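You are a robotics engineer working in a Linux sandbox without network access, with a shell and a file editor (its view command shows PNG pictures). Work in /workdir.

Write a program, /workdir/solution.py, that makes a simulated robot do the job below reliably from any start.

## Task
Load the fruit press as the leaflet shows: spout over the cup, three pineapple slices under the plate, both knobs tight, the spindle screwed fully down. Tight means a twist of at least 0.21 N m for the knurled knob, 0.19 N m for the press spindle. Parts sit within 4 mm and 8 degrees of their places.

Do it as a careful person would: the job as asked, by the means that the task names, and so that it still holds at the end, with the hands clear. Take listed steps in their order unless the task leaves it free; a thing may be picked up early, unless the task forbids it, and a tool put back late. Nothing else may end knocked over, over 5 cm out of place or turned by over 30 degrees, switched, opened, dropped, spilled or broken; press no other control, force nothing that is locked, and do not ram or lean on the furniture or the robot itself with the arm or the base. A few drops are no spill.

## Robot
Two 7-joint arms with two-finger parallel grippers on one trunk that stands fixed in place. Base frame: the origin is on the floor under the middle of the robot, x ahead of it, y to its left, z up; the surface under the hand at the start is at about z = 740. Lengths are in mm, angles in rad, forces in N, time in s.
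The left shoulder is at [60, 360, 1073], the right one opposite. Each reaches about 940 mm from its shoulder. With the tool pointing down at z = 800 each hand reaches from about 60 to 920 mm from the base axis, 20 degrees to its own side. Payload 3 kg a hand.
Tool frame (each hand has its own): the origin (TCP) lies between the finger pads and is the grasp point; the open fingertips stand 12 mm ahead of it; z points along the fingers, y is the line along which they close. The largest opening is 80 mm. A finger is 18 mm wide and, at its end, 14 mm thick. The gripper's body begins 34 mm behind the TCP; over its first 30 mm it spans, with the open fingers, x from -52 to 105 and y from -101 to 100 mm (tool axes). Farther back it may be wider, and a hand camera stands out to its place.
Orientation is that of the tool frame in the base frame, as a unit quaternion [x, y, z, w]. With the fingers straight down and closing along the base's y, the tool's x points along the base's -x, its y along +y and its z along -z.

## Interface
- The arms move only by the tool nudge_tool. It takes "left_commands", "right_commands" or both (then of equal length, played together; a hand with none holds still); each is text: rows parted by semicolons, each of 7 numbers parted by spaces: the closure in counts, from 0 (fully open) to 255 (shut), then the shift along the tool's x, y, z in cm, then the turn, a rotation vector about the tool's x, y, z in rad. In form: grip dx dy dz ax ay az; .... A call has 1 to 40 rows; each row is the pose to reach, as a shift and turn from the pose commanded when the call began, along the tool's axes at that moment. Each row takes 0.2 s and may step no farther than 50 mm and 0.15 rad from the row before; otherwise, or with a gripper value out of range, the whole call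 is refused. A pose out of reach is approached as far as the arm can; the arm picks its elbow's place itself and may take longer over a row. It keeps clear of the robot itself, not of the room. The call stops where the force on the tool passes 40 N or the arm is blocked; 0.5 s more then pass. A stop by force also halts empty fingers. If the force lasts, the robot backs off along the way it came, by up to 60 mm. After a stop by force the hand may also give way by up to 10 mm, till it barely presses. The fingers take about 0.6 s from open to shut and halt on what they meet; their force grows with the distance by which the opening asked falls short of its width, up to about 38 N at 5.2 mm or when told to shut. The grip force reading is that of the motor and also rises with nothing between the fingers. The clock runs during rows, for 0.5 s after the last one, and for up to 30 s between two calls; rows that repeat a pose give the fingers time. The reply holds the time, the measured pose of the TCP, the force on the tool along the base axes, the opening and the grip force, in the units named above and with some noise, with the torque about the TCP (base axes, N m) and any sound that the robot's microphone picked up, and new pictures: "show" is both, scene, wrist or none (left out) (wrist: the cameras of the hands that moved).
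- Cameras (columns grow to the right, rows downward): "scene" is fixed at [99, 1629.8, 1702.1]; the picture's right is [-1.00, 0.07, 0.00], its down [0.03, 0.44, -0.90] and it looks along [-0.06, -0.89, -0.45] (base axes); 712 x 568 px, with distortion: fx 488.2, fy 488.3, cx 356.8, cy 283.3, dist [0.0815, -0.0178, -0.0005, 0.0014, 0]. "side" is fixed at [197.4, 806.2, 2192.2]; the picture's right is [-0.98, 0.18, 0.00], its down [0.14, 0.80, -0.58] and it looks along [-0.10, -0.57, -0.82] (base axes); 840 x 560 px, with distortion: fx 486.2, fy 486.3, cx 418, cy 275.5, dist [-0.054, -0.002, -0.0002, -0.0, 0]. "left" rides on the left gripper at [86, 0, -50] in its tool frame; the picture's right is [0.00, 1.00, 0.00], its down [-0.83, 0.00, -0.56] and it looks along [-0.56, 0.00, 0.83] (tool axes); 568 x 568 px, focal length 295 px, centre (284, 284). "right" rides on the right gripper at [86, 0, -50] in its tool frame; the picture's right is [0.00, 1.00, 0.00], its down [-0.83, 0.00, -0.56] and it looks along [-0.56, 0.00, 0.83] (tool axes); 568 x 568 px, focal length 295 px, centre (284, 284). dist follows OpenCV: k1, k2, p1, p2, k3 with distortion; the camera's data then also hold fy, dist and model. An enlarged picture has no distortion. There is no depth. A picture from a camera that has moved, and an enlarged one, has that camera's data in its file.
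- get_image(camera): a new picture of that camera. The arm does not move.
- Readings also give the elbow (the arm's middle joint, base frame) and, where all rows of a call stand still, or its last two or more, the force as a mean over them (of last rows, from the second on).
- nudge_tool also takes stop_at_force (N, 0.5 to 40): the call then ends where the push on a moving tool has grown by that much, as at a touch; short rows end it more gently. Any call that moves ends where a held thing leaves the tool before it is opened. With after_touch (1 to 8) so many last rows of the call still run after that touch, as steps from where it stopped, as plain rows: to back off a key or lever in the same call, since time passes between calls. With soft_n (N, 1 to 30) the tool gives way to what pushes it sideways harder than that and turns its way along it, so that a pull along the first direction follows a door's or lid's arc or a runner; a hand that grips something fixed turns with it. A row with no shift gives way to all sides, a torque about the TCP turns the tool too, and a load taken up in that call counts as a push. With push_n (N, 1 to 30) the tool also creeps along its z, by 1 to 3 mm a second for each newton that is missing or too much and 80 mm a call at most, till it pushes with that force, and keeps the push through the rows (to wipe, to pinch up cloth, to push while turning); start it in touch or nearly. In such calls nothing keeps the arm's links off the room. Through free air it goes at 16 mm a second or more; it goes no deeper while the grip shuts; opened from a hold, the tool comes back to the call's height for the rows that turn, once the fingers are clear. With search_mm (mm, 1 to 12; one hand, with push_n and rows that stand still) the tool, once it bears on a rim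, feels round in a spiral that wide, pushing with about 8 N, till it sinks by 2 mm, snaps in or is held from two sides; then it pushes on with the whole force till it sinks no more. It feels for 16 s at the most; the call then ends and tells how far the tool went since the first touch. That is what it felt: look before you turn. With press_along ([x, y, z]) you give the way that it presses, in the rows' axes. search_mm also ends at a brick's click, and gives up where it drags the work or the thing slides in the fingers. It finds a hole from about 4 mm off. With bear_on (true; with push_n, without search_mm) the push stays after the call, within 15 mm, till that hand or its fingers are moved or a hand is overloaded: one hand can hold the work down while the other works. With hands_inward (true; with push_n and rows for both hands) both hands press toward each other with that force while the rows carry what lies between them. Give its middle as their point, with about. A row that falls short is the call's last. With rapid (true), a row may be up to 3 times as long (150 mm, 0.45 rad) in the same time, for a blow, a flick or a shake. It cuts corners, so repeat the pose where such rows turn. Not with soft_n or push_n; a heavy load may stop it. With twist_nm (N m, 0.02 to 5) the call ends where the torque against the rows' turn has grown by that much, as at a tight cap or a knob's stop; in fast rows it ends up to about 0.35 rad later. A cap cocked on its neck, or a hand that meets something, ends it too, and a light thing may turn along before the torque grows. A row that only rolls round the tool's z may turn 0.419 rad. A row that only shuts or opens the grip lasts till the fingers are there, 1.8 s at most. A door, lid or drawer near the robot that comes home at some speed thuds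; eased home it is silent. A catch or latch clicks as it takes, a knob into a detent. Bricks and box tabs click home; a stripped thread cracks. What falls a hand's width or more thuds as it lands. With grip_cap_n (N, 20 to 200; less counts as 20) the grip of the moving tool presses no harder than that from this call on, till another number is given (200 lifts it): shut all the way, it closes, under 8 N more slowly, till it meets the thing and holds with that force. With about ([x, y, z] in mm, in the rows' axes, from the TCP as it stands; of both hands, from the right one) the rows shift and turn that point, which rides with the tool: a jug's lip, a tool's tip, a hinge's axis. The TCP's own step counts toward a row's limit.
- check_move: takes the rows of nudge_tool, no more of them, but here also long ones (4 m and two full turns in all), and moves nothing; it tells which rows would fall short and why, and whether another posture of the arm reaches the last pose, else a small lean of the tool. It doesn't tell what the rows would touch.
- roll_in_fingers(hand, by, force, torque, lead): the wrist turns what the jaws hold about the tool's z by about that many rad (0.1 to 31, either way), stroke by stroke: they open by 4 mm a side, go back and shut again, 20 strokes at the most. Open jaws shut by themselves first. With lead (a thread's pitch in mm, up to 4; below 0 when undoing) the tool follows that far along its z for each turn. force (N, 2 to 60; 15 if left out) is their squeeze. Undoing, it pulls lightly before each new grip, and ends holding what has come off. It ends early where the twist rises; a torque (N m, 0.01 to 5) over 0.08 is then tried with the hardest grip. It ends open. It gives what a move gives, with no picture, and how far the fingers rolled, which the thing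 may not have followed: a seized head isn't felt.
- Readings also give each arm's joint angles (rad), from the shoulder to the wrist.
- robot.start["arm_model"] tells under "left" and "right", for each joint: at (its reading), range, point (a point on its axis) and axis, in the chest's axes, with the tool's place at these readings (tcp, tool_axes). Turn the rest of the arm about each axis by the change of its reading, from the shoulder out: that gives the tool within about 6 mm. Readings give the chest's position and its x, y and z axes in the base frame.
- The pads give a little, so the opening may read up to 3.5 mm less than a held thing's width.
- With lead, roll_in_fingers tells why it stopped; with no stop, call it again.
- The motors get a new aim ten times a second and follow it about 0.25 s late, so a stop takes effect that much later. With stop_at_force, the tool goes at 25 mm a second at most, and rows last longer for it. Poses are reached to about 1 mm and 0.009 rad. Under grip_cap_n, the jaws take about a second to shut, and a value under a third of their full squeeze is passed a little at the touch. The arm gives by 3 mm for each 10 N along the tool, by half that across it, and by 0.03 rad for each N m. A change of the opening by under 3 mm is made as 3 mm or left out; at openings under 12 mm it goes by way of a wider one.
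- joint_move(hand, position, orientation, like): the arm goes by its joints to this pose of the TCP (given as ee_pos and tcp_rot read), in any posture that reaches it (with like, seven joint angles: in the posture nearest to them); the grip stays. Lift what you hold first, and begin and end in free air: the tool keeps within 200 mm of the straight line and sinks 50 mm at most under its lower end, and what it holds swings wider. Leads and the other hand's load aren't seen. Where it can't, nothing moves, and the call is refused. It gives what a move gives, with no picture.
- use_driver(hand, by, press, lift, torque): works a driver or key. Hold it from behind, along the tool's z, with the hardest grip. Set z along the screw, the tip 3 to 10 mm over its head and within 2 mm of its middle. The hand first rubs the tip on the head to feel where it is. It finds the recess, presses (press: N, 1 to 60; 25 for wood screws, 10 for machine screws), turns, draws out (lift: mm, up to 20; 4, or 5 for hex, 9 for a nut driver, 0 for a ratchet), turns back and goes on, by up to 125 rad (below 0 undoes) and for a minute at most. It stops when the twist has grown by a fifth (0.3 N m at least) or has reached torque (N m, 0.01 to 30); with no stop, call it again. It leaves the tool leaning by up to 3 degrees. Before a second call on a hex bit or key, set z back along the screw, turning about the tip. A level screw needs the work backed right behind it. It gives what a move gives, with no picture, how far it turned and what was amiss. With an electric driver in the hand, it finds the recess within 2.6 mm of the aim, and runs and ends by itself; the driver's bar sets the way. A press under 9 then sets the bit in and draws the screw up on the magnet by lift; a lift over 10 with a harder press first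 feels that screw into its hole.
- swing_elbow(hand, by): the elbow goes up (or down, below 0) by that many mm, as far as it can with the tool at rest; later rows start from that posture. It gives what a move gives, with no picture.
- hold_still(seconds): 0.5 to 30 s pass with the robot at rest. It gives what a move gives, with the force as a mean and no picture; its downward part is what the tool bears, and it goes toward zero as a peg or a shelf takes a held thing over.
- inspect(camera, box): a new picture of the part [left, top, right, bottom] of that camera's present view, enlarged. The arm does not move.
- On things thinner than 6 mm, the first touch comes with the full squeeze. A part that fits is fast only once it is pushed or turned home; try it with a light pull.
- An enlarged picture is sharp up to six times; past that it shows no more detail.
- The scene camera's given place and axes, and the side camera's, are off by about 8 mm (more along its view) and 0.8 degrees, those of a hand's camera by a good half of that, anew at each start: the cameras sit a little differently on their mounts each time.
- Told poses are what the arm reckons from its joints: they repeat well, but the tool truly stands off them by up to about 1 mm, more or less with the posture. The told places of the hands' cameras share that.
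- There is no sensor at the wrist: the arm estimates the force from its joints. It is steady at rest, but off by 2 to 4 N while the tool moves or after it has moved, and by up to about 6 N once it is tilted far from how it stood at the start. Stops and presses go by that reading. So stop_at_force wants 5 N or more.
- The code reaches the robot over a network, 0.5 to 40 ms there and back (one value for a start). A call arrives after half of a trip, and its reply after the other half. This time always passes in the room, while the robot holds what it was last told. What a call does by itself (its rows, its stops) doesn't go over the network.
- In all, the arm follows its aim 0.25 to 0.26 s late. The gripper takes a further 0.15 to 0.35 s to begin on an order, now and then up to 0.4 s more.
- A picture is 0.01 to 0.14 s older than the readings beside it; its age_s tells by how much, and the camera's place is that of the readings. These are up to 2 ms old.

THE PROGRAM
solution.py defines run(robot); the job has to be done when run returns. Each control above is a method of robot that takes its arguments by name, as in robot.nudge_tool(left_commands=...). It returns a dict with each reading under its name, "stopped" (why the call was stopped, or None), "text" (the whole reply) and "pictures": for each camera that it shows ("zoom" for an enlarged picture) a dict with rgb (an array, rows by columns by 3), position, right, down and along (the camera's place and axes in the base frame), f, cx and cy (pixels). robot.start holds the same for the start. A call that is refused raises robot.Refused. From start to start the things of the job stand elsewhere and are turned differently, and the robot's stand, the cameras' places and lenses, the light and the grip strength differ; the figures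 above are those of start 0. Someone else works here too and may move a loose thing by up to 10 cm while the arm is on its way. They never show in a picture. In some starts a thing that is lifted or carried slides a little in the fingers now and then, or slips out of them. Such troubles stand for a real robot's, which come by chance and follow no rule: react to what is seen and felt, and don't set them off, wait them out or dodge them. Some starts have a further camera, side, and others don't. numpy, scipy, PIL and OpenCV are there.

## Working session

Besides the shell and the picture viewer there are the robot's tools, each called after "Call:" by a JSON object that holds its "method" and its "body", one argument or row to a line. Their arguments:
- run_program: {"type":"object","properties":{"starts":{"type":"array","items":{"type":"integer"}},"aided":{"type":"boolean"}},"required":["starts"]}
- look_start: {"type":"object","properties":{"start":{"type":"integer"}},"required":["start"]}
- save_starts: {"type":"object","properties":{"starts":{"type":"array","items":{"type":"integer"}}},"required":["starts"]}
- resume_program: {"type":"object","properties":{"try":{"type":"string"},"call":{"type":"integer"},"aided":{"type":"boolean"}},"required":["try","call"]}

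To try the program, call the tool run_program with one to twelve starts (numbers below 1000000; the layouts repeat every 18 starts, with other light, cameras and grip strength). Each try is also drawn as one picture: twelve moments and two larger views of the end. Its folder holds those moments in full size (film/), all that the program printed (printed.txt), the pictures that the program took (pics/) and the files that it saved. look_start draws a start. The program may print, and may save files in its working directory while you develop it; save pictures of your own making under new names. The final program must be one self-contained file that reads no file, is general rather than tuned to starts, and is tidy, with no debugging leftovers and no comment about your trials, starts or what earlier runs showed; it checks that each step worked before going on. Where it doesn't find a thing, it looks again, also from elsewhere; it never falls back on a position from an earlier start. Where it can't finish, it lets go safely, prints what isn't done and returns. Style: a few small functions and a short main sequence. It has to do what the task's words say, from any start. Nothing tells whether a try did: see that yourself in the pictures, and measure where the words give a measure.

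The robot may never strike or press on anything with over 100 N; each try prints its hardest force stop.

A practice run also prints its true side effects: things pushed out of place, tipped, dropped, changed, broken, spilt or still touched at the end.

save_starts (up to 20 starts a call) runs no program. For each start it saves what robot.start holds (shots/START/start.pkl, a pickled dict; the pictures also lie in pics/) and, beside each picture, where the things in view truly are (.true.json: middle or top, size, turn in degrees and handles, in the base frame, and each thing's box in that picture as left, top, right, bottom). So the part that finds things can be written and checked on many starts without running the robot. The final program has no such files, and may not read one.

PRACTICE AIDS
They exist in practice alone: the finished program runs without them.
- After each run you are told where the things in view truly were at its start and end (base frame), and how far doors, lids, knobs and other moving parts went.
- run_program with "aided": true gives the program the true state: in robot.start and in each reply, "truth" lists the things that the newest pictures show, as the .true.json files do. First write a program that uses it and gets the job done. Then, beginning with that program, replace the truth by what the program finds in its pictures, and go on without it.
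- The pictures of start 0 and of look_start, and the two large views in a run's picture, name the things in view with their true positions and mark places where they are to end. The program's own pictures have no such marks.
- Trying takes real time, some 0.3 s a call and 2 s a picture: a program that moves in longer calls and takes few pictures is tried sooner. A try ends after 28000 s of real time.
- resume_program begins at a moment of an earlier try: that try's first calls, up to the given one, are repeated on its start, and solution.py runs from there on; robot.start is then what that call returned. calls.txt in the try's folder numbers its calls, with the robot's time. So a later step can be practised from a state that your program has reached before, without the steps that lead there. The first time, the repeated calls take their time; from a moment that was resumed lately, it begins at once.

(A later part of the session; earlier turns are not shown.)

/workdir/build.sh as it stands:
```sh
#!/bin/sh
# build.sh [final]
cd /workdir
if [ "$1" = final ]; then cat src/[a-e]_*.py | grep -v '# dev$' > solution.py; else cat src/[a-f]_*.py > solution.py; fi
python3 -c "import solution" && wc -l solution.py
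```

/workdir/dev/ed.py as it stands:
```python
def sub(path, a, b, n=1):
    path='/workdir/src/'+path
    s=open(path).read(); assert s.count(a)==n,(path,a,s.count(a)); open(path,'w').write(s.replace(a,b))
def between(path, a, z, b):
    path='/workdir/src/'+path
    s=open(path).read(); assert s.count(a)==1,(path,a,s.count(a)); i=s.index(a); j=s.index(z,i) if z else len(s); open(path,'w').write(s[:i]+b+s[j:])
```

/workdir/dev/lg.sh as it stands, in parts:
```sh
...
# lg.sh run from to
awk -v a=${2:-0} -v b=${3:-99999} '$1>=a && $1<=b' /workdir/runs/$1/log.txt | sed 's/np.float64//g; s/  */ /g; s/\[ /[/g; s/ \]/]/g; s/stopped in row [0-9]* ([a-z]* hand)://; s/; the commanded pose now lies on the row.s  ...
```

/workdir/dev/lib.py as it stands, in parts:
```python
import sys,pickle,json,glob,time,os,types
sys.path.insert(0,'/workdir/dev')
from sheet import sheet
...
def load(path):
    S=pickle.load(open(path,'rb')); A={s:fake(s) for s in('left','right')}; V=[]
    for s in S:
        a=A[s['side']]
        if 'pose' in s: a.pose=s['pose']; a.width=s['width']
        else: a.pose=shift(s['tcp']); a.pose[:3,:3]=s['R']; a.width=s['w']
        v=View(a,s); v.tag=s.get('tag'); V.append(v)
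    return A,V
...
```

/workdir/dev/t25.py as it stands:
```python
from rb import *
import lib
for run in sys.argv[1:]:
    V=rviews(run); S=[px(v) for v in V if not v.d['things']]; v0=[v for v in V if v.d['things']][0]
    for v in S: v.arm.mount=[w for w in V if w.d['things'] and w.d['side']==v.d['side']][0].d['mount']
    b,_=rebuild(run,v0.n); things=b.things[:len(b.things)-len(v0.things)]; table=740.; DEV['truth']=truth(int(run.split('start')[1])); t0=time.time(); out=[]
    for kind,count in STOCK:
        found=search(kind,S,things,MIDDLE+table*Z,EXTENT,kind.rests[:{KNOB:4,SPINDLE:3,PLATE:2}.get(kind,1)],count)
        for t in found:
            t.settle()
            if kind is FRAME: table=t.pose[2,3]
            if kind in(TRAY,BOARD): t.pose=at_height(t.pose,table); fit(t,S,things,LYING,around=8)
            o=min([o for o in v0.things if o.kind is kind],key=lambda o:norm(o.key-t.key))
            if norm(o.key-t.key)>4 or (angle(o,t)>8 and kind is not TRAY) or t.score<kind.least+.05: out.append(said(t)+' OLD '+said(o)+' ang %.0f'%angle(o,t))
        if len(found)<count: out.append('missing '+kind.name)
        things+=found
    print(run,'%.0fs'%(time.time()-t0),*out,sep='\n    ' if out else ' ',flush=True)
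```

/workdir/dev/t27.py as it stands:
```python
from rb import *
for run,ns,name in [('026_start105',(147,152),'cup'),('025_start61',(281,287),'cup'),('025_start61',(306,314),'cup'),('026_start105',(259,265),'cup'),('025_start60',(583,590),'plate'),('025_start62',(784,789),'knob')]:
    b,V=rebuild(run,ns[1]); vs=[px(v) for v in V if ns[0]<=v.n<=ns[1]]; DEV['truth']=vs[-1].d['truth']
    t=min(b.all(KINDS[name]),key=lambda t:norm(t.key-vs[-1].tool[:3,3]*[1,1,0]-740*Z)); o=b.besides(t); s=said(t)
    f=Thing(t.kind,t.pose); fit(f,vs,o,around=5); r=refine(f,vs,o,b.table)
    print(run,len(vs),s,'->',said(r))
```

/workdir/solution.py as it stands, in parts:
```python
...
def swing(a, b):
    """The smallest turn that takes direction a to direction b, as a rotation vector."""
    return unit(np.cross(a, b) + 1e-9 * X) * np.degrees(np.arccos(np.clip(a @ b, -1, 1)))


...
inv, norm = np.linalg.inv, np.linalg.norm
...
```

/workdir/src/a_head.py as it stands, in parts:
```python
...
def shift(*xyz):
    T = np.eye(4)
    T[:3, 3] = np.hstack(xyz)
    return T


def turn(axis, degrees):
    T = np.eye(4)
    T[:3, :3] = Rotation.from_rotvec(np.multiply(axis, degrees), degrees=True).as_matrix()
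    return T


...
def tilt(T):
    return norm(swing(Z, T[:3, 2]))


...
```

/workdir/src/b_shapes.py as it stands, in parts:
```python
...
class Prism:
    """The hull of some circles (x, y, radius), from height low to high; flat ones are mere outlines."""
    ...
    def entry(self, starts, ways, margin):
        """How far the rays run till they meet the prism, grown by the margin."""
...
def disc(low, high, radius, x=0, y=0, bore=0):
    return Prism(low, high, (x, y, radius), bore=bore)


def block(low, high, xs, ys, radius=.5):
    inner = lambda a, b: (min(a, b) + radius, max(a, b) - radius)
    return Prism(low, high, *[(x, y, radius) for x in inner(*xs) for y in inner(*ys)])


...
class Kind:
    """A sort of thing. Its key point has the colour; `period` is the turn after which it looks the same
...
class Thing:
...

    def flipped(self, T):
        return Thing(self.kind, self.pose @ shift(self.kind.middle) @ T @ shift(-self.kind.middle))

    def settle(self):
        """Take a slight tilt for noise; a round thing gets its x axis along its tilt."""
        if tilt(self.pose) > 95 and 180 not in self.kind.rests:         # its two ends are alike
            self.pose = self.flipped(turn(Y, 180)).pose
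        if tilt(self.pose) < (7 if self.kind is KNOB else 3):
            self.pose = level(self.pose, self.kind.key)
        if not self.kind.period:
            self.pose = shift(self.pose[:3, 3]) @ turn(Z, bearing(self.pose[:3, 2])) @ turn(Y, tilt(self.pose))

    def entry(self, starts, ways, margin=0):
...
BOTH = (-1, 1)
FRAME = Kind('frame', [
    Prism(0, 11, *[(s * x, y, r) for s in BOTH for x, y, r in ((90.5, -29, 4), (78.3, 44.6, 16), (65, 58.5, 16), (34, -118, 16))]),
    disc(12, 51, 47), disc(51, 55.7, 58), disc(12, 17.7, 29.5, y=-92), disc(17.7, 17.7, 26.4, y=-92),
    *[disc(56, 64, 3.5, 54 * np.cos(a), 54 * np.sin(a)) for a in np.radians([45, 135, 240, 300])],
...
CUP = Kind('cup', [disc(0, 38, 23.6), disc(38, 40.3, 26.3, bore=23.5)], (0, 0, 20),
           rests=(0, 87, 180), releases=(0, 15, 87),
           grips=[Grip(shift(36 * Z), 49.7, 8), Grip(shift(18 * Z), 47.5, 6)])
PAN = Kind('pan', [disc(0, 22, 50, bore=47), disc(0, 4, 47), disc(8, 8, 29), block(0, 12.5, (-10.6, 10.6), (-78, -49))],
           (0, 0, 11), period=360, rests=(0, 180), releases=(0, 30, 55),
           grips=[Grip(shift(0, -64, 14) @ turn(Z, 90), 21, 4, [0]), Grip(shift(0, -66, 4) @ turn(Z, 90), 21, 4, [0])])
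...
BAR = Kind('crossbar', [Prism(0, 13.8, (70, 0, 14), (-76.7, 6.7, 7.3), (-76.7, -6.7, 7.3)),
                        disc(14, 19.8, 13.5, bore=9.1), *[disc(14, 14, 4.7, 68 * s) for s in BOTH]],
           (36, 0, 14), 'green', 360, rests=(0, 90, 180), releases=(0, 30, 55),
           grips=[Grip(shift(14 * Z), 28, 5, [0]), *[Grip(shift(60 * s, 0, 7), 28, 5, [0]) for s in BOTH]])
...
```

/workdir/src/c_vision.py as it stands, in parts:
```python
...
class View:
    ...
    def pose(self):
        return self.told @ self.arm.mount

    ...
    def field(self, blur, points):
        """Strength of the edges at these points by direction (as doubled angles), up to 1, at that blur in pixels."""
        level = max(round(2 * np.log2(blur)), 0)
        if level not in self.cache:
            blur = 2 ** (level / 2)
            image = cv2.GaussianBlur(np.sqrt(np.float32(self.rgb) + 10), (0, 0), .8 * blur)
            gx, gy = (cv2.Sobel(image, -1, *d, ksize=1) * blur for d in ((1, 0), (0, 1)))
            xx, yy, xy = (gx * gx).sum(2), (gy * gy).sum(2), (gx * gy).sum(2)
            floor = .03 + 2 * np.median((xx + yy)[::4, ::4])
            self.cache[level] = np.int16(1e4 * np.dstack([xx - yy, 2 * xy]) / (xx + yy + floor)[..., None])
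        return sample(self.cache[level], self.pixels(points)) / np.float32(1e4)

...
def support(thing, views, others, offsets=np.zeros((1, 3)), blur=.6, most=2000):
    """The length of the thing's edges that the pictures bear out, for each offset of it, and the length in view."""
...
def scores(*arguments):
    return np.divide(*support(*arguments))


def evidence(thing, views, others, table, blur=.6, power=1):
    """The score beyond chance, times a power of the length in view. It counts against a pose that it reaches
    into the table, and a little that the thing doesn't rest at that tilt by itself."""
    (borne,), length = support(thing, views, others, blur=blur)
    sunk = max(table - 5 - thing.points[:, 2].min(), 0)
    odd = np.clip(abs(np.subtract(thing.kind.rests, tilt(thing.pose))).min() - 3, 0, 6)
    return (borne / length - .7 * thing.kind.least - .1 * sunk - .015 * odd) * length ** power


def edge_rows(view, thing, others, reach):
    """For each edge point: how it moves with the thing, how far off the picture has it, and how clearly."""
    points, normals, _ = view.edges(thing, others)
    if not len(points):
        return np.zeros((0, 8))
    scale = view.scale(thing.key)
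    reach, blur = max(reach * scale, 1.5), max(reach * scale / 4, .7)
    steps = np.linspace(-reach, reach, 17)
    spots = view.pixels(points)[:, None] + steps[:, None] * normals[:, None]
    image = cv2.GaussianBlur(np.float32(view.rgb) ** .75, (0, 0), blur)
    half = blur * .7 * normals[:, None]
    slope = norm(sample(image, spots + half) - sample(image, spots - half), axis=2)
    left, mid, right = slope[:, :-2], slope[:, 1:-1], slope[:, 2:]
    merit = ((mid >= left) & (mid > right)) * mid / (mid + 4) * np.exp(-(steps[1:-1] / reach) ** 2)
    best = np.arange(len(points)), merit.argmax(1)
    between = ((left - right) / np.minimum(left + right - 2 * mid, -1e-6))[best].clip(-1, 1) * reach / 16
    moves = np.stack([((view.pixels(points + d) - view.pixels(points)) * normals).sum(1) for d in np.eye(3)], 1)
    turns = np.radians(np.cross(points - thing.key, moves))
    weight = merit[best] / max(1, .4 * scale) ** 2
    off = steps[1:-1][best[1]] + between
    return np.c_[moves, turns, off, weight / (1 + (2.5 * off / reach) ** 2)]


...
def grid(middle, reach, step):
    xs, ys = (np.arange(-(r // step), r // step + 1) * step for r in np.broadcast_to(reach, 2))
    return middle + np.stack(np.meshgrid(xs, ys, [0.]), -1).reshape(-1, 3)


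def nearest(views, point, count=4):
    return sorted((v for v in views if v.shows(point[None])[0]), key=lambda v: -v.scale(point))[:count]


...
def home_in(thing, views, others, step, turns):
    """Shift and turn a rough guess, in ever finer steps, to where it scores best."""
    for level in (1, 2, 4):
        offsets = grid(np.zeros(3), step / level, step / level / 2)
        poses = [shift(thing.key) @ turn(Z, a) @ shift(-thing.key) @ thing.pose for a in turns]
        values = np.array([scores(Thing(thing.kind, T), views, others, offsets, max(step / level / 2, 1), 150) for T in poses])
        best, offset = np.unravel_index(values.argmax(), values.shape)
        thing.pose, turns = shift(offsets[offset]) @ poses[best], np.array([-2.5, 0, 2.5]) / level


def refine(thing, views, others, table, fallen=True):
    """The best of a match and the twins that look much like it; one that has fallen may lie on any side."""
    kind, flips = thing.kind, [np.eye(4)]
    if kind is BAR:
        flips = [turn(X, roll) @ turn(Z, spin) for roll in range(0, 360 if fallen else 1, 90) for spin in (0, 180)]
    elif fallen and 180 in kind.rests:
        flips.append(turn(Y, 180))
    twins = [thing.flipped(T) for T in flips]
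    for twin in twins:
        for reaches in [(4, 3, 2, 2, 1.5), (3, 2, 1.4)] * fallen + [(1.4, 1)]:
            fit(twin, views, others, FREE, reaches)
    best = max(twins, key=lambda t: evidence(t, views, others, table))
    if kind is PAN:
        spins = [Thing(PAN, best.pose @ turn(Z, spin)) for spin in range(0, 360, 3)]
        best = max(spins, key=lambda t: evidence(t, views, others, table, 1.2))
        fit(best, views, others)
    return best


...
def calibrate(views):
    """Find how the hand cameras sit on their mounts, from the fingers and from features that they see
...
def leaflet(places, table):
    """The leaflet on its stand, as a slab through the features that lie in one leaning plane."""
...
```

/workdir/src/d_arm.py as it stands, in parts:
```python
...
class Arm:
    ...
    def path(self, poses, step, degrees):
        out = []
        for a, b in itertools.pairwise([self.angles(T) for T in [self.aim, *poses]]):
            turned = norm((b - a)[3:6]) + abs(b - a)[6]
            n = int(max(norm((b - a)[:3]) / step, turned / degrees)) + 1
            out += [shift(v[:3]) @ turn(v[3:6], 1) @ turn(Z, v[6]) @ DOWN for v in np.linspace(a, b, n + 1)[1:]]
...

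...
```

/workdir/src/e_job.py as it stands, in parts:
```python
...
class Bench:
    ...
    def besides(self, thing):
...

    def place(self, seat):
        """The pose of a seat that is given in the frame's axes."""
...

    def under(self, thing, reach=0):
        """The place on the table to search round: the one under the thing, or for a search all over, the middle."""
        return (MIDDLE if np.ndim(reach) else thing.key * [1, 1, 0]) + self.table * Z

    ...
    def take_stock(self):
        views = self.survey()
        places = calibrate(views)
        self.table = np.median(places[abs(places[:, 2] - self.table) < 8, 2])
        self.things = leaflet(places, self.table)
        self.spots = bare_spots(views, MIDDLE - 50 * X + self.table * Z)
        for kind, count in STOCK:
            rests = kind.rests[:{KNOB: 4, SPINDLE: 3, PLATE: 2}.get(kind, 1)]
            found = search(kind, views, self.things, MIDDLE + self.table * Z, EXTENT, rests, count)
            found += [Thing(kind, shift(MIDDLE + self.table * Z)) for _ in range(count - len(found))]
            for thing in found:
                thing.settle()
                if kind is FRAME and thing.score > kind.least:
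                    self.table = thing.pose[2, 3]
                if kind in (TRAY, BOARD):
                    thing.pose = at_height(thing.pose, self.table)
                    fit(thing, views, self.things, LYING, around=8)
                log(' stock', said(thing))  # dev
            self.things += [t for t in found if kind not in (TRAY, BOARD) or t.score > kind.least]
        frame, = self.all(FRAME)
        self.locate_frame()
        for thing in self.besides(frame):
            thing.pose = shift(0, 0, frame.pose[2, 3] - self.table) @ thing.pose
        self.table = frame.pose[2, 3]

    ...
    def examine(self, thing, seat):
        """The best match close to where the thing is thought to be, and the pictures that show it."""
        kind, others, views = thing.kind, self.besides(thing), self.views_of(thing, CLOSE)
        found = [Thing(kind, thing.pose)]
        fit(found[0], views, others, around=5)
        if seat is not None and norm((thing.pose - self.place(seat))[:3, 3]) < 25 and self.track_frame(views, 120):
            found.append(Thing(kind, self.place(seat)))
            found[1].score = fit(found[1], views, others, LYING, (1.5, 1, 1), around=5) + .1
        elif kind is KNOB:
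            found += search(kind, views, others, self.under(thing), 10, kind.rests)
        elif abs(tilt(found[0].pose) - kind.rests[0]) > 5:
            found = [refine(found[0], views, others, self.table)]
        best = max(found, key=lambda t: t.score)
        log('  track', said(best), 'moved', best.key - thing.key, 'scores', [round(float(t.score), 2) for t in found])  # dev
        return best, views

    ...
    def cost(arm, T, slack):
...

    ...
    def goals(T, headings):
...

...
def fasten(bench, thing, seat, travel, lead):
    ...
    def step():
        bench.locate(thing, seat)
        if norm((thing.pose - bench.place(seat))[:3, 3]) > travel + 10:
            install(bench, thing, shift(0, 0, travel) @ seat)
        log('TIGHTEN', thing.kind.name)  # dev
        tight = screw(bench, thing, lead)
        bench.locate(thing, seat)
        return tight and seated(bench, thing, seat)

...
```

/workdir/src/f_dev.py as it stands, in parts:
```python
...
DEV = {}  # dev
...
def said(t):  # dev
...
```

```bash
cd /workdir && python3 - <<'E'
import sys; sys.path.insert(0,'/workdir/dev')
from ed import *
between('c_vision.py','def evidence(','def edge_rows(','''def evidence(thing, views, others, table, blur=.6, power=1):
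    """The score beyond chance, times a power of the length in view. It counts against a pose that it reaches
    into the table or another thing, and a little that the thing doesn't rest at that tilt by itself."""
    (borne,), length = support(thing, views, others, blur=blur)
    points = thing.points[::3]
    sunk = np.mean((points[:, 2] < table - 6) | (entry(others, points, Z, -4) <= 0))
    odd = np.clip(abs(np.subtract(thing.kind.rests, tilt(thing.pose))).min() - 3, 0, 6)
    return (borne / length - .7 * thing.kind.least - 1.5 * sunk - .015 * odd) * length ** power


''')
sub('b_shapes.py','''    def flipped(self, T):
        return Thing(self.kind, self.pose @ shift(self.kind.middle) @ T @ shift(-self.kind.middle))
''','''    def flipped(self, T, about):
        return Thing(self.kind, self.pose @ shift(about) @ T @ shift(-about))
''')
sub('b_shapes.py',"self.flipped(turn(Y, 180)).pose","self.flipped(turn(Y, 180), self.kind.middle).pose")
sub('c_vision.py',"twins = [thing.flipped(T) for T in flips]","twins = [thing.flipped(T, kind.middle if kind is BAR else kind.key) for T in flips]")
sub('c_vision.py',"    best = max(twins, key=lambda t: evidence(t, views, others, table))\n","    if DEV.get('twins'): print([(said(t), evidence(t, views, others, table), support(t, views, others)[1]) for t in twins])  # dev\n    best = max(twins, key=lambda t: evidence(t, views, others, table))\n")
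E
./build.sh; cd dev; sed -i 's/^for run/DEV["twins"]=1\nfor run/' t27.py; OMP_NUM_THREADS=1 python3 t27.py | sed 's/np.float64//g; s/  */ /g'
```

```text
1524 solution.py
[('cup 0.72 [ 529.5 -109.3 763. ] t85.7 [err [-0.5 0.5 -2. ] t86]', (295.10041629530065), (793.4011862438509)), ('cup 0.66 [ 529.8 -109. 764.6] t97.4 [err [-0.2 1.1 -0.5] t86]', (229.90396612242796), (1058.88176471152))]
026_start105 2 cup 0.00 [ 529.6 -109.3 764.8] t84.2 [err [-0.4 0.6 -0.2] t86] -> cup 0.72 [ 529.5 -109.3 763. ] t85.7 [err [-0.5 0.5 -2. ] t86]
[('cup 0.74 [ 388.1 -114.3 764.2] t85.9 [err [ 1.2 1.8 -0.8] t86]', (298.01033487556487), (764.4337952537803)), ('cup 0.75 [ 388.2 -115.5 766.7] t98.0 [err [1.1 0.3 1.7] t86]', (329.939904029996), (1071.7363945989136))]
025_start61 2 cup 0.00 [ 390.4 -120.8 766.6] t87.3 [err [ 3.5 -4.7 1.6] t86] -> cup 0.75 [ 388.2 -115.5 766.7] t98.0 [err [1.1 0.3 1.7] t86]
[('cup 0.74 [ 389. -116.1 767.4] t98.4 [err [ 0.9 -0.3 2.3] t86]', (307.5568600172672), (1029.6466218252529)), ('cup 0.73 [ 389. -115. 764.9] t85.6 [err [ 1.1 1.2 -0. ] t86]', (292.373089491013), (761.5915949524979))]
025_start61 2 cup 0.00 [ 386.8 -117.8 766.6] t97.8 [err [-1.2 -2. 1.6] t86] -> cup 0.74 [ 389. -116.1 767.4] t98.4 [err [ 0.9 -0.3 2.3] t86]
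[('cup 0.54 [380.3 -42.2 756.9] t3.6 [err [-1.7 -2.2 -3. ] t180]', (229.6702756623586), (1292.250219443983)), ('cup 0.75 [381.2 -40.3 757.8] t178.9 [err [-0.8 -0.3 -2.4] t180]', (375.3333646549978), (938.886678188318))]
026_start105 2 cup 0.00 [379.9 -50.2 760.9] t0.4 [err [ -2.1 -10.2 1. ] t180] -> cup 0.75 [381.2 -40.3 757.8] t178.9 [err [-0.8 -0.3 -2.4] t180]
[('plate 0.90 [ 644.3 -169.7 750.9] t179.5 [err [ 0.3 0.4 -17.1] t0]', (111.96592653433065), (413.07501084401724)), ('plate 0.84 [ 644.3 -169.7 754.9] t0.2 [err [0.3 0.3 0.9] t0]', (315.9100996367865), (650.1014397207914))]
025_start60 2 plate 0.00 [ 644. -170.9 757.8] t173.2 [err [ 0.7 -0.5 -10.1] t0] -> plate 0.84 [ 644.3 -169.7 754.9] t0.2 [err [0.3 0.3 0.9] t0]
[('knob 0.58 [ 565.9 -173.5 753.3] t173.0 [err [ 28.6 42.7 -201.2] t0]', (103.94656771089237), (505.7049707229419)), ('knob 0.65 [ 565.8 -172. 751. ] t14.8 [err [ 29.2 43.2 -210.4] t0]', (85.37243202440149), (343.8659150783912))]
025_start62 2 knob 0.00 [ 564.2 -173.8 755.5] t178.3 [err [ 27.3 42.2 -199. ] t0] -> knob 0.58 [ 565.9 -173.5 753.3] t173.0 [err [ 28.6 42.7 -201.2] t0]
```

```bash
cd /workdir && sed -i 's/ - \.015 \* odd/ - .025 * odd/' src/c_vision.py && sed -i '/DEV.get(.twins.)/d' src/c_vision.py && ./build.sh && cd dev && export OMP_NUM_THREADS=1 && (timeout 570 python3 t25.py 026_start10{0,1,2,3} > /tmp/a.txt 2>&1 & timeout 570 python3 t25.py 026_start10{4,5,6,7} > /tmp/b.txt 2>&1; wait); cut -c1-250 /tmp/a.txt /tmp/b.txt
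```

```text
1523 solution.py
026_start100 104s
026_start101 106s
026_start102 101s
026_start103 106s
026_start104 101s
026_start105
    94s
    frame 0.70 [647.5   3.4 795.1] t0.0 [err [-0.1  1.1 -1.6] t0] OLD frame 0.00 [647.3   3.4 799.8] t0.0 [err [-0.3  1.1  3.1] t0] ang 0
    tray 0.82 [632.6 259.  743.1] t0.0 [err [ 0.6  1.  -0.9] t0] OLD tray 0.00 [631.2 259.  747.9] t0.0 [err [0.2 1.  3.9] t0] ang 0
    board 0.69 [ 540.1 -254.4  749.1] t0.1 [err [ 0.1  0.6 -1. ] t0] OLD board 0.00 [ 540.  -252.3  753.8] t0.1 [err [0.1 2.6 3.7] t0] ang 0
026_start106 103s
026_start107 109s
```

```bash
cd /workdir && for r in runs/02[356]_*; do grep -m1 "stock frame" $r/log.txt | sed 's/\[ */[/g' | awk '{printf "%s/%s ", $5,$8}'; done; echo; cd dev; python3 - <<'E'
import glob,pickle,numpy as np
for p in sorted(glob.glob('/workdir/runs/02[356]_*/cal.pkl')):
    pts=pickle.load(open(p,'rb'))[0]; z=pts[abs(pts[:,2]-740)<8,2]; print(p.split('/')[3],len(z),np.percentile(z,[10,25,50,75]).round(1))
E
```

```text
0.70/797. 0.62/799.3] 0.50/799.9] 0.60/799.9] 0.68/798.6] 0.72/796. 0.72/796.7] 0.69/797.1] 0.71/797.6] 0.71/796.2] 0.58/799.4] 0.68/796.9] 0.66/797.7] 0.71/797. 0.71/796.9] 0.71/797.9] 0.64/797.9] 0.63/798.9] 0.70/797.2] 0.63/798.3] 0.58/799.8] 0.64/798.6] 0.73/797.3] 
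023_start25 54 [735.8 740.8 744.  746.4]
023_start48 48 [740.4 742.6 746.  747. ]
023_start52 85 [737.2 742.5 745.4 746.7]
023_start53 54 [738.  744.2 745.8 747.2]
023_start54 58 [736.8 741.  745.4 746.9]
023_start55 82 [737.  740.5 743.2 746.8]
023_start56 42 [740.7 742.8 744.5 746.4]
025_start57 61 [737.4 739.7 743.9 746.5]
025_start58 48 [739.2 741.3 744.7 746.6]
025_start59 33 [735.9 740.  743.5 744.7]
025_start60 103 [739.7 743.2 745.8 746.9]
025_start61 65 [736.6 742.  744.7 746.7]
025_start62 44 [739.  742.2 744.7 746.4]
026_start100 59 [739.3 743.6 745.6 746.9]
026_start101 56 [737.7 740.8 744.5 746.3]
026_start102 76 [738.2 741.8 745.1 747. ]
026_start103 63 [738.2 742.5 745.2 746.5]
026_start104 72 [736.3 739.4 744.7 746.6]
026_start105 79 [736.8 741.2 745.7 746.9]
026_start106 76 [736.5 741.5 745.3 746.9]
026_start107 62 [736.6 743.6 745.4 746.7]
```

```bash
cd /workdir && python3 - <<'E'
import sys; sys.path.insert(0,'/workdir/dev')
from ed import *
sub('e_job.py','''        places = calibrate(views)
        self.table = np.median(places[abs(places[:, 2] - self.table) < 8, 2])
        self.things = leaflet(places, self.table)
''','''        self.things = leaflet(calibrate(views), self.table)
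''')
E
grep -v '# dev$' -n src/[a-e]_*.py | awk -F: '{l=$0; sub(/^[^:]*:[^:]*:/,"",l); if (length(l)>120) print $1":"$2":"l}' | sed 's/^src\///'
```

```text
b_shapes.py:128:    Prism(0, 11, *[(s * x, y, r) for s in BOTH for x, y, r in ((90.5, -29, 4), (78.3, 44.6, 16), (65, 58.5, 16), (34, -118, 16))]),
b_shapes.py:144:SLEEVE = Kind('sleeve', [disc(0, 70, 35.2, bore=32.2), disc(0, 0, 32.2)], (0, 0, 35), rests=(0, 90), releases=(0, 15, 90),
b_shapes.py:165:                        block(-100, -68, (30, 80), (-8, 8)), block(-160, -118, (-35, 35), (-93, -40)), disc(-280, -112, 50)])
c_vision.py:191:    spots, (rows, columns) = spots.reshape(*shape, 3)[pad:-pad, pad:-pad].reshape(-1, 3), np.subtract(ground.shape, 2 * pad)
c_vision.py:206:            values = scores(Thing(kind, shift(centre) @ pose), nearest(views, centre), [], here - centre, .7 * step, 100)
c_vision.py:218:        values = np.array([scores(Thing(thing.kind, T), views, others, offsets, max(step / level / 2, 1), 150) for T in poses])
c_vision.py:255:    for thing in ranked(refine(t, close(t), others, table, leans is ANYHOW) for t in ranked(tried)[:3 * count + len(leans) // 3]):
e_job.py:152:            hidden = np.isfinite(entry(self.besides(thing), points, ways, -.4))[np.isinf(thing.entry(points, ways, -.4))]
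e_job.py:163:                options = [(c + norm(rotvec(inv(T) @ P)) / 90, a, P, w) for c, a, P, w in options if a is arm and w @ way < .92]
e_job.py:305:    costs = np.array([cost(arm, goals[:, None] @ options, slack + drop) + (0 if held else cost(arm, thing.pose @ options, slack))
e_job.py:372:        ends = goals(turn(swing(thing.pose[:3, 2], Z), share) @ shift(-thing.pose[:3, 3]) @ thing.pose, range(0, 360, 30))
e_job.py:614:        astray = [t for t, at in bench.seats.items() if t.kind in (CUP, PAN) and norm((t.pose - bench.place(at))[:3, 3]) > 12]
```

```bash
cd /workdir && python3 - <<'E'
import sys; sys.path.insert(0,'/workdir/dev')
from ed import *
sub('b_shapes.py','''FRAME = Kind('frame', [
    Prism(0, 11, *[(s * x, y, r) for s in BOTH for x, y, r in ((90.5, -29, 4), (78.3, 44.6, 16), (65, 58.5, 16), (34, -118, 16))]),
''','''BASE_CORNERS = (90.5, -29, 4), (78.3, 44.6, 16), (65, 58.5, 16), (34, -118, 16)
FRAME = Kind('frame', [
    Prism(0, 11, *[(s * x, y, r) for s in BOTH for x, y, r in BASE_CORNERS]),
''')
sub('b_shapes.py','''(0, 0, 35), rests=(0, 90), releases=(0, 15, 90),
              grips=''','''(0, 0, 35),
              rests=(0, 90), releases=(0, 15, 90), grips=''')
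sub('b_shapes.py',"block(-160, -118, (-35, 35), (-93, -40)), disc(-280, -112, 50)])","block(-160, -118, (-35, 35), (-93, -40)),\n                        disc(-280, -112, 50)])")
sub('c_vision.py','''    spots, (rows, columns) = spots.reshape(*shape, 3)[pad:-pad, pad:-pad].reshape(-1, 3), np.subtract(ground.shape, 2 * pad)
''','''    spots = spots.reshape(*shape, 3)[pad:-pad, pad:-pad].reshape(-1, 3)
    rows, columns = np.subtract(ground.shape, 2 * pad)
''')
sub('c_vision.py','''            values = scores(Thing(kind, shift(centre) @ pose), nearest(views, centre), [], here - centre, .7 * step, 100)
''','''            model = Thing(kind, shift(centre) @ pose)
            values = scores(model, nearest(views, centre), [], here - centre, .7 * step, 100)
''')
sub('c_vision.py','''    for level in (1, 2, 4):
        offsets = grid(np.zeros(3), step / level, step / level / 2)
''','''    for fineness in (1, 2, 4):
        offsets, blur = grid(np.zeros(3), step / fineness, step / fineness / 2), max(step / fineness / 2, 1)
''')
sub('c_vision.py',"offsets, max(step / level / 2, 1), 150) for T in poses])","offsets, blur, 150) for T in poses])")
sub('c_vision.py',"np.array([-2.5, 0, 2.5]) / level","np.array([-2.5, 0, 2.5]) / fineness")
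sub('c_vision.py','''        level = max(round(2 * np.log2(blur)), 0)
        if level not in self.cache:
            blur = 2 ** (level / 2)
''','''        grade = max(round(2 * np.log2(blur)), 0)
        if grade not in self.cache:
            blur = 2 ** (grade / 2)
''')
sub('c_vision.py',"self.cache[level]","self.cache[grade]",2)
sub('c_vision.py','''    for thing in ranked(refine(t, close(t), others, table, leans is ANYHOW) for t in ranked(tried)[:3 * count + len(leans) // 3]):
''','''    short_list = ranked(tried)[:3 * count + len(leans) // 3]
    for thing in ranked(refine(t, close(t), others, table, leans is ANYHOW) for t in short_list):
''')
sub('e_job.py','''            hidden = np.isfinite(entry(self.besides(thing), points, ways, -.4))[np.isinf(thing.entry(points, ways, -.4))]
''','''            facing = np.isinf(thing.entry(points, ways, -.4))
            hidden = np.isfinite(entry(self.besides(thing), points, ways, -.4))[facing]
''')
sub('e_job.py','''for c, a, P, w in options if a is arm and w @ way < .92]''','''for c, a, P, w in options
                           if a is arm and w @ way < .92]''')
sub('e_job.py','''    costs = np.array([cost(arm, goals[:, None] @ options, slack + drop) + (0 if held else cost(arm, thing.pose @ options, slack))
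                      for arm in arms])
''','''    costs = np.array([cost(arm, goals[:, None] @ options, slack + drop)
                      + (0 if held else cost(arm, thing.pose @ options, slack)) for arm in arms])
''')
sub('e_job.py','''        ends = goals(turn(swing(thing.pose[:3, 2], Z), share) @ shift(-thing.pose[:3, 3]) @ thing.pose, range(0, 360, 30))
''','''        righted = turn(swing(thing.pose[:3, 2], Z), share) @ shift(-thing.pose[:3, 3]) @ thing.pose
        ends = goals(righted, range(0, 360, 30))
''')
sub('e_job.py','''        astray = [t for t, at in bench.seats.items() if t.kind in (CUP, PAN) and norm((t.pose - bench.place(at))[:3, 3]) > 12]
''','''        astray = [t for t, at in bench.seats.items() if t.kind in (CUP, PAN) and bench.distance(t, at) > 12]
''')
sub('e_job.py','''    def under(self, thing, reach=0):''','''    def distance(self, thing, seat):
        return norm((thing.pose - self.place(seat))[:3, 3])

    def under(self, thing, reach=0):''')
sub('e_job.py',"norm((thing.pose - self.place(seat))[:3, 3]) < 25","self.distance(thing, seat) < 25")
sub('e_job.py',"norm((thing.pose - bench.place(seat))[:3, 3]) > travel + 10","bench.distance(thing, seat) > travel + 10")
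E
./build.sh; cp solution.py dev/sol_029.py; python3 -m pyflakes solution.py 2>&1 | head
```

```text
1532 solution.py
python3.13: No module named pyflakes
```

Call:
{"method": "run_program", "body": {
  "starts": [108,109,110,111,112,113,114,115],
  "aided": true
}}

```text
start 108: the program ran to its end; ended at 1673 s after 707 calls; force stops 0; side effects: none; picture: runs/029_start108/film.png
truly, at the start (base frame, mm): fruit press frame middle [673.0, -36.0, 829.0], turned 1.0 degrees; juice cup middle [725.0, 305.0, 764.0], turned -90.0 degrees; spouted juice pan middle [747.0, 157.0, 755.0], turned -90.0 degrees; perforated sleeve middle [785.0, 265.0, 779.0], turned -90.0 degrees; pineapple slice middle [638.0, 301.0, 752.0], turned -90.0 degrees; pineapple slice middle [502.0, 183.0, 748.0], turned -27.0 degrees; pineapple slice middle [629.0, 161.0, 752.0], turned -163.0 degrees; press plate middle [555.0, -463.0, 757.0], turned 93.0 degrees; press crossbar middle [703.0, -350.0, 770.0], turned -97.0 degrees; knurled knob middle [815.0, -441.0, 754.0], turned -20.0 degrees; knurled knob middle [597.0, -399.0, 759.0], turned 88.0 degrees; press spindle middle [631.0, -241.0, 765.0], turned 100.0 degrees; red press tray middle [710.0, 215.0, 745.0], turned -90.0 degrees; press parts board middle [703.0, -350.0, 765.0], turned -97.0 degrees
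truly, at the end (base frame, mm): fruit press frame middle [673.0, -36.0, 829.0], turned 1.0 degrees; juice cup middle [674.0, -98.0, 772.0], turned -125.0 degrees; spouted juice pan middle [673.0, -20.0, 807.0], turned 1.0 degrees; perforated sleeve middle [673.0, -6.0, 835.0], turned -93.0 degrees; pineapple slice middle [673.0, -6.0, 846.0], turned -81.0 degrees; pineapple slice middle [673.0, -5.0, 829.0], turned 4.0 degrees; pineapple slice middle [673.0, -8.0, 812.0], turned -168.0 degrees; press plate middle [673.0, -6.0, 866.0], turned 125.0 degrees; press crossbar middle [673.0, -6.0, 902.0], turned 1.0 degrees; knurled knob middle [740.0, -4.0, 915.0], turned -109.0 degrees; knurled knob middle [604.0, -7.0, 915.0], turned 103.0 degrees; press spindle middle [673.0, -6.0, 924.0], turned -102.0 degrees
cup: stopped in row 5 (left hand): the held thing left the tool; the commanded pose is now the measured one; trying again

start 109: the program ran to its end; ended at 1621 s after 669 calls; force stops 0; side effects: none; picture: runs/029_start109/film.png
truly, at the start (base frame, mm): fruit press frame middle [648.0, -180.0, 829.0], turned -90.0 degrees; juice cup middle [675.0, 155.0, 764.0], turned -90.0 degrees; spouted juice pan middle [697.0, 7.0, 755.0], turned -90.0 degrees; perforated sleeve middle [735.0, 115.0, 779.0], turned -90.0 degrees; pineapple slice middle [526.0, 223.0, 748.0], turned -50.0 degrees; pineapple slice middle [412.0, 38.0, 748.0], turned 127.0 degrees; pineapple slice middle [588.0, -21.0, 752.0], turned 10.0 degrees; press plate middle [571.0, -614.0, 751.0], turned -47.0 degrees; press crossbar middle [659.0, -458.0, 770.0], turned -93.0 degrees; knurled knob middle [563.0, -362.0, 759.0], turned -146.0 degrees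; knurled knob middle [503.0, -511.0, 749.0], turned 116.0 degrees; press spindle middle [760.0, -358.0, 764.0], turned 45.0 degrees; press parts board middle [659.0, -458.0, 765.0], turned -93.0 degrees; red press tray middle [660.0, 65.0, 745.0], turned -90.0 degrees
truly, at the end (base frame, mm): fruit press frame middle [648.0, -180.0, 829.0], turned -90.0 degrees; juice cup middle [586.0, -180.0, 772.0], turned -49.0 degrees; spouted juice pan middle [664.0, -180.0, 807.0], turned -90.0 degrees; perforated sleeve middle [679.0, -180.0, 835.0], turned -108.0 degrees; pineapple slice middle [678.0, -180.0, 846.0], turned -42.0 degrees; pineapple slice middle [675.0, -178.0, 829.0], turned 102.0 degrees; pineapple slice middle [678.0, -180.0, 812.0], turned -3.0 degrees; press plate middle [679.0, -180.0, 866.0], turned 2.0 degrees; press crossbar middle [678.0, -180.0, 902.0], turned -90.0 degrees; knurled knob middle [678.0, -112.0, 915.0], turned -148.0 degrees; knurled knob middle [678.0, -248.0, 915.0], turned 62.0 degrees; press spindle middle [678.0, -180.0, 924.0], turned -127.0 degrees; press parts board middle [659.0, -459.0, 765.0], turned -93.0 degrees
slice: the fingers missed it; trying again

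start 110: the program ran to its end; ended at 1260 s after 769 calls; force stops 1, the hardest at 40 N; side effects: none; picture: runs/029_start110/film.png
truly, at the start (base frame, mm): fruit press frame middle [642.0, -113.0, 829.0], turned -92.0 degrees; juice cup middle [736.0, 322.0, 760.0], turned 62.0 degrees; spouted juice pan middle [698.0, 93.0, 755.0], turned -92.0 degrees; perforated sleeve middle [739.0, 200.0, 779.0], turned -92.0 degrees; pineapple slice middle [593.0, 241.0, 752.0], turned -92.0 degrees; pineapple slice middle [518.0, 276.0, 748.0], turned -103.0 degrees; pineapple slice middle [587.0, 69.0, 752.0], turned 8.0 degrees; press plate middle [510.0, -442.0, 751.0], turned 168.0 degrees; press crossbar middle [652.0, -366.0, 770.0], turned -82.0 degrees; knurled knob middle [738.0, -493.0, 754.0], turned 17.0 degrees; knurled knob middle [591.0, -396.0, 759.0], turned -16.0 degrees; press spindle middle [746.0, -390.0, 762.0], turned 111.0 degrees; red press tray middle [662.0, 152.0, 745.0], turned -92.0 degrees; press parts board middle [652.0, -366.0, 765.0], turned -82.0 degrees
truly, at the end (base frame, mm): fruit press frame middle [642.0, -113.0, 829.0], turned -92.0 degrees; juice cup middle [579.0, -110.0, 772.0], turned 77.0 degrees; spouted juice pan middle [659.0, -114.0, 807.0], turned -92.0 degrees; perforated sleeve middle [674.0, -115.0, 835.0], turned -104.0 degrees; pineapple slice middle [675.0, -115.0, 829.0], turned -87.0 degrees; pineapple slice middle [672.0, -115.0, 846.0], turned -101.0 degrees; pineapple slice middle [673.0, -114.0, 812.0], turned -4.0 degrees; press plate middle [673.0, -115.0, 866.0], turned -155.0 degrees; press crossbar middle [390.0, -40.0, 750.0], turned -90.0 degrees; knurled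 knob middle [738.0, -493.0, 754.0], turned 17.0 degrees; knurled knob middle [591.0, -396.0, 759.0], turned -16.0 degrees; press spindle middle [746.0, -390.0, 762.0], turned 111.0 degrees; press parts board middle [652.0, -366.0, 765.0], turned -82.0 degrees
crossbar: stopped in row 4 (right hand): the held thing left the tool; the commanded pose is now the measured one; trying again
crossbar: it is not where it was; trying again
Stopped: the crossbar is not in place. Not done: crossbar, knobs, spindle.

start 111: the program ran to its end; ended at 1540 s after 681 calls; force stops 0; side effects: none; picture: runs/029_start111/film.png
truly, at the start (base frame, mm): fruit press frame middle [670.0, -56.0, 829.0], turned -89.0 degrees; juice cup middle [697.0, 383.0, 760.0], turned -47.0 degrees; spouted juice pan middle [697.0, 157.0, 755.0], turned -90.0 degrees; perforated sleeve middle [735.0, 265.0, 779.0], turned -90.0 degrees; pineapple slice middle [525.0, 375.0, 748.0], turned 171.0 degrees; pineapple slice middle [448.0, 231.0, 748.0], turned 8.0 degrees; pineapple slice middle [573.0, 127.0, 752.0], turned -24.0 degrees; press plate middle [503.0, -438.0, 751.0], turned 92.0 degrees; press crossbar middle [654.0, -302.0, 770.0], turned -89.0 degrees; knurled knob middle [566.0, -197.0, 759.0], turned -83.0 degrees; knurled knob middle [576.0, -354.0, 759.0], turned -124.0 degrees; press spindle middle [602.0, -262.0, 767.0], turned 32.0 degrees; press parts board middle [654.0, -302.0, 765.0], turned -89.0 degrees; red press tray middle [660.0, 215.0, 745.0], turned -90.0 degrees
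truly, at the end (base frame, mm): fruit press frame middle [670.0, -56.0, 829.0], turned -90.0 degrees; juice cup middle [608.0, -56.0, 772.0], turned -37.0 degrees; spouted juice pan middle [686.0, -55.0, 807.0], turned -90.0 degrees; perforated sleeve middle [702.0, -56.0, 835.0], turned -93.0 degrees; pineapple slice middle [700.0, -56.0, 846.0], turned 171.0 degrees; pineapple slice middle [702.0, -54.0, 829.0], turned -31.0 degrees; pineapple slice middle [702.0, -57.0, 812.0], turned -30.0 degrees; press plate middle [702.0, -57.0, 866.0], turned 135.0 degrees; press crossbar middle [701.0, -56.0, 902.0], turned -90.0 degrees; knurled knob middle [700.0, 13.0, 915.0], turned -124.0 degrees; knurled knob middle [700.0, -123.0, 915.0], turned -131.0 degrees; press spindle middle [701.0, -56.0, 924.0], turned -88.0 degrees; press parts board middle [654.0, -302.0, 765.0], turned -89.0 degrees
slice: stopped in row 5 (right hand): the held thing left the tool; the commanded pose is now the measured one; trying again
crossbar: stopped in row 3 (right hand): the held thing left the tool; the commanded pose is now the measured one; trying again

start 112: the program ran to its end; ended at 2241 s after 1489 calls; force stops 0; side effects: none; picture: runs/029_start112/film.png
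truly, at the start (base frame, mm): fruit press frame middle [598.0, -50.0, 829.0], turned -91.0 degrees; juice cup middle [721.0, 377.0, 760.0], turned 75.0 degrees; spouted juice pan middle [662.0, 140.0, 755.0], turned -89.0 degrees; perforated sleeve middle [697.0, 248.0, 779.0], turned -89.0 degrees; pineapple slice middle [549.0, 281.0, 752.0], turned -89.0 degrees; pineapple slice middle [392.0, 233.0, 748.0], turned 16.0 degrees; pineapple slice middle [553.0, 109.0, 752.0], turned 11.0 degrees; press plate middle [460.0, -340.0, 757.0], turned 38.0 degrees; press crossbar middle [596.0, -314.0, 770.0], turned -86.0 degrees; knurled knob middle [721.0, -321.0, 749.0], turned 27.0 degrees; knurled knob middle [471.0, -441.0, 754.0], turned -80.0 degrees; press spindle middle [672.0, -234.0, 767.0], turned -118.0 degrees; red press tray middle [623.0, 197.0, 745.0], turned -89.0 degrees; press parts board middle [596.0, -314.0, 765.0], turned -86.0 degrees; fruit press leaflet middle [859.0, -120.0, 873.0], turned -90.0 degrees
truly, at the end (base frame, mm): fruit press frame middle [598.0, -50.0, 829.0], turned -91.0 degrees; juice cup middle [536.0, -49.0, 772.0], turned 93.0 degrees; spouted juice pan middle [614.0, -51.0, 807.0], turned -91.0 degrees; perforated sleeve middle [627.0, -51.0, 835.0], turned -105.0 degrees; pineapple slice middle [628.0, -51.0, 829.0], turned -109.0 degrees; pineapple slice middle [627.0, -52.0, 846.0], turned -11.0 degrees; pineapple slice middle [628.0, -50.0, 812.0], turned -10.0 degrees; press plate middle [627.0, -52.0, 866.0], turned 103.0 degrees; press crossbar middle [629.0, -50.0, 902.0], turned -91.0 degrees; knurled knob middle [630.0, 17.0, 915.0], turned 82.0 degrees; knurled knob middle [627.0, -119.0, 915.0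], turned -68.0 degrees; press spindle middle [629.0, -50.0, 924.0], turned -114.0 degrees; press parts board middle [596.0, -314.0, 765.0], turned -86.0 degrees
cup: stopped in row 2 (left hand): the held thing left the tool; the commanded pose is now the measured one; trying again
crossbar: stopped in row 5 (right hand): the held thing left the tool; the commanded pose is now the measured one; trying again
crossbar: stopped in row 11 (right hand): the held thing left the tool; the commanded pose is now the measured one; trying again
crossbar: stopped in row 4 (left hand): the held thing left the tool; the commanded pose is now the measured one; trying again

start 113: the program ran to its end; ended at 1665 s after 706 calls; force stops 0; side effects: none; picture: runs/029_start113/film.png
truly, at the start (base frame, mm): fruit press frame middle [601.0, -215.0, 829.0], turned -93.0 degrees; juice cup middle [603.0, 140.0, 764.0], turned 179.0 degrees; spouted juice pan middle [646.0, -17.0, 755.0], turned -94.0 degrees; perforated sleeve middle [692.0, 88.0, 779.0], turned -94.0 degrees; pineapple slice middle [502.0, 232.0, 748.0], turned -31.0 degrees; pineapple slice middle [541.0, 49.0, 752.0], turned -44.0 degrees; pineapple slice middle [535.0, -37.0, 752.0], turned 6.0 degrees; press plate middle [470.0, -518.0, 757.0], turned -88.0 degrees; press crossbar middle [607.0, -470.0, 770.0], turned -89.0 degrees; knurled knob middle [725.0, -379.0, 753.0], turned 144.0 degrees; knurled knob middle [556.0, -585.0, 759.0], turned -127.0 degrees; press spindle middle [701.0, -537.0, 767.0], turned 63.0 degrees; red press tray middle [613.0, 43.0, 745.0], turned -94.0 degrees; press parts board middle [607.0, -470.0, 765.0], turned -89.0 degrees
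truly, at the end (base frame, mm): fruit press frame middle [601.0, -215.0, 829.0], turned -93.0 degrees; juice cup middle [539.0, -212.0, 772.0], turned -177.0 degrees; spouted juice pan middle [617.0, -215.0, 807.0], turned -93.0 degrees; perforated sleeve middle [630.0, -215.0, 835.0], turned -84.0 degrees; pineapple slice middle [633.0, -215.0, 846.0], turned -47.0 degrees; pineapple slice middle [633.0, -215.0, 829.0], turned -80.0 degrees; pineapple slice middle [631.0, -216.0, 812.0], turned -15.0 degrees; press plate middle [631.0, -215.0, 866.0], turned -60.0 degrees; press crossbar middle [631.0, -217.0, 902.0], turned -93.0 degrees; knurled knob middle [634.0, -149.0, 915.0], turned -121.0 degrees; knurled knob middle [628.0, -284.0, 915.0], turned -108.0 degrees; press spindle middle [631.0, -217.0, 924.0], turned 145.0 degrees; press parts board middle [607.0, -470.0, 765.0], turned -89.0 degrees
crossbar: something near it has been moved; trying again

start 114: the program ran to its end; ended at 1454 s after 595 calls; force stops 0; side effects: none; picture: runs/029_start114/film.png
truly, at the start (base frame, mm): fruit press frame middle [717.0, -3.0, 829.0], turned 174.0 degrees; juice cup middle [703.0, 332.0, 764.0], turned -157.0 degrees; spouted juice pan middle [756.0, 204.0, 755.0], turned -91.0 degrees; perforated sleeve middle [770.0, 435.0, 775.0], turned 59.0 degrees; pineapple slice middle [546.0, 274.0, 748.0], turned -171.0 degrees; pineapple slice middle [545.0, 397.0, 748.0], turned -158.0 degrees; pineapple slice middle [633.0, 171.0, 752.0], turned 143.0 degrees; press plate middle [609.0, -287.0, 761.0], turned 87.0 degrees; press crossbar middle [700.0, -255.0, 770.0], turned -90.0 degrees; knurled knob middle [784.0, -327.0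, 759.0], turned -142.0 degrees; knurled knob middle [675.0, -385.0, 751.0], turned 49.0 degrees; press spindle middle [807.0, -220.0, 762.0], turned -81.0 degrees; press parts board middle [700.0, -255.0, 765.0], turned -90.0 degrees; red press tray middle [720.0, 263.0, 745.0], turned -91.0 degrees; fruit press leaflet middle [969.0, 25.0, 873.0], turned -90.0 degrees
truly, at the end (base frame, mm): fruit press frame middle [717.0, -3.0, 829.0], turned 174.0 degrees; juice cup middle [723.0, 58.0, 772.0], turned 155.0 degrees; spouted juice pan middle [714.0, -18.0, 807.0], turned 175.0 degrees; perforated sleeve middle [712.0, -32.0, 835.0], turned 48.0 degrees; pineapple slice middle [712.0, -31.0, 829.0], turned -164.0 degrees; pineapple slice middle [713.0, -33.0, 846.0], turned -171.0 degrees; pineapple slice middle [712.0, -32.0, 812.0], turned -131.0 degrees; press plate middle [713.0, -32.0, 866.0], turned 47.0 degrees; press crossbar middle [715.0, -33.0, 902.0], turned 174.0 degrees; knurled knob middle [782.0, -39.0, 915.0], turned -149.0 degrees; knurled knob middle [646.0, -26.0, 915.0], turned 67.0 degrees; press spindle middle [715.0, -33.0, 924.0], turned -107.0 degrees

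start 115: the program ran to its end; ended at 1418 s after 634 calls; force stops 0; side effects: none; picture: runs/029_start115/film.png
truly, at the start (base frame, mm): fruit press frame middle [632.0, -151.0, 829.0], turned 90.0 degrees; juice cup middle [682.0, 189.0, 764.0], turned -89.0 degrees; spouted juice pan middle [707.0, 41.0, 755.0], turned -89.0 degrees; perforated sleeve middle [743.0, 150.0, 779.0], turned -89.0 degrees; pineapple slice middle [439.0, 136.0, 748.0], turned 165.0 degrees; pineapple slice middle [596.0, 98.0, 752.0], turned -39.0 degrees; pineapple slice middle [598.0, 12.0, 752.0], turned 11.0 degrees; press plate middle [573.0, -398.0, 761.0], turned 131.0 degrees; press crossbar middle [664.0, -403.0, 770.0], turned -93.0 degrees; knurled knob middle [755.0, -333.0, 759.0], turned -55.0 degrees; knurled knob middle [568.0, -541.0, 749.0], turned -28.0 degrees; press spindle middle [795.0, -454.0, 762.0], turned 24.0 degrees; press parts board middle [664.0, -403.0, 765.0], turned -93.0 degrees; red press tray middle [668.0, 99.0, 745.0], turned -89.0 degrees
truly, at the end (base frame, mm): fruit press frame middle [632.0, -151.0, 829.0], turned 90.0 degrees; juice cup middle [694.0, -151.0, 772.0], turned 47.0 degrees; spouted juice pan middle [617.0, -151.0, 807.0], turned 90.0 degrees; perforated sleeve middle [603.0, -151.0, 835.0], turned -97.0 degrees; pineapple slice middle [604.0, -151.0, 846.0], turned 126.0 degrees; pineapple slice middle [605.0, -151.0, 829.0], turned -50.0 degrees; pineapple slice middle [603.0, -153.0, 812.0], turned 3.0 degrees; press plate middle [604.0, -152.0, 866.0], turned -172.0 degrees; press crossbar middle [603.0, -151.0, 902.0], turned 90.0 degrees; knurled knob middle [602.0, -219.0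, 915.0], turned -56.0 degrees; knurled knob middle [602.0, -83.0, 915.0], turned -32.0 degrees; press spindle middle [603.0, -151.0, 924.0], turned 99.0 degrees; press parts board middle [664.0, -403.0, 765.0], turned -93.0 degrees
slice: the fingers missed it; trying again
```

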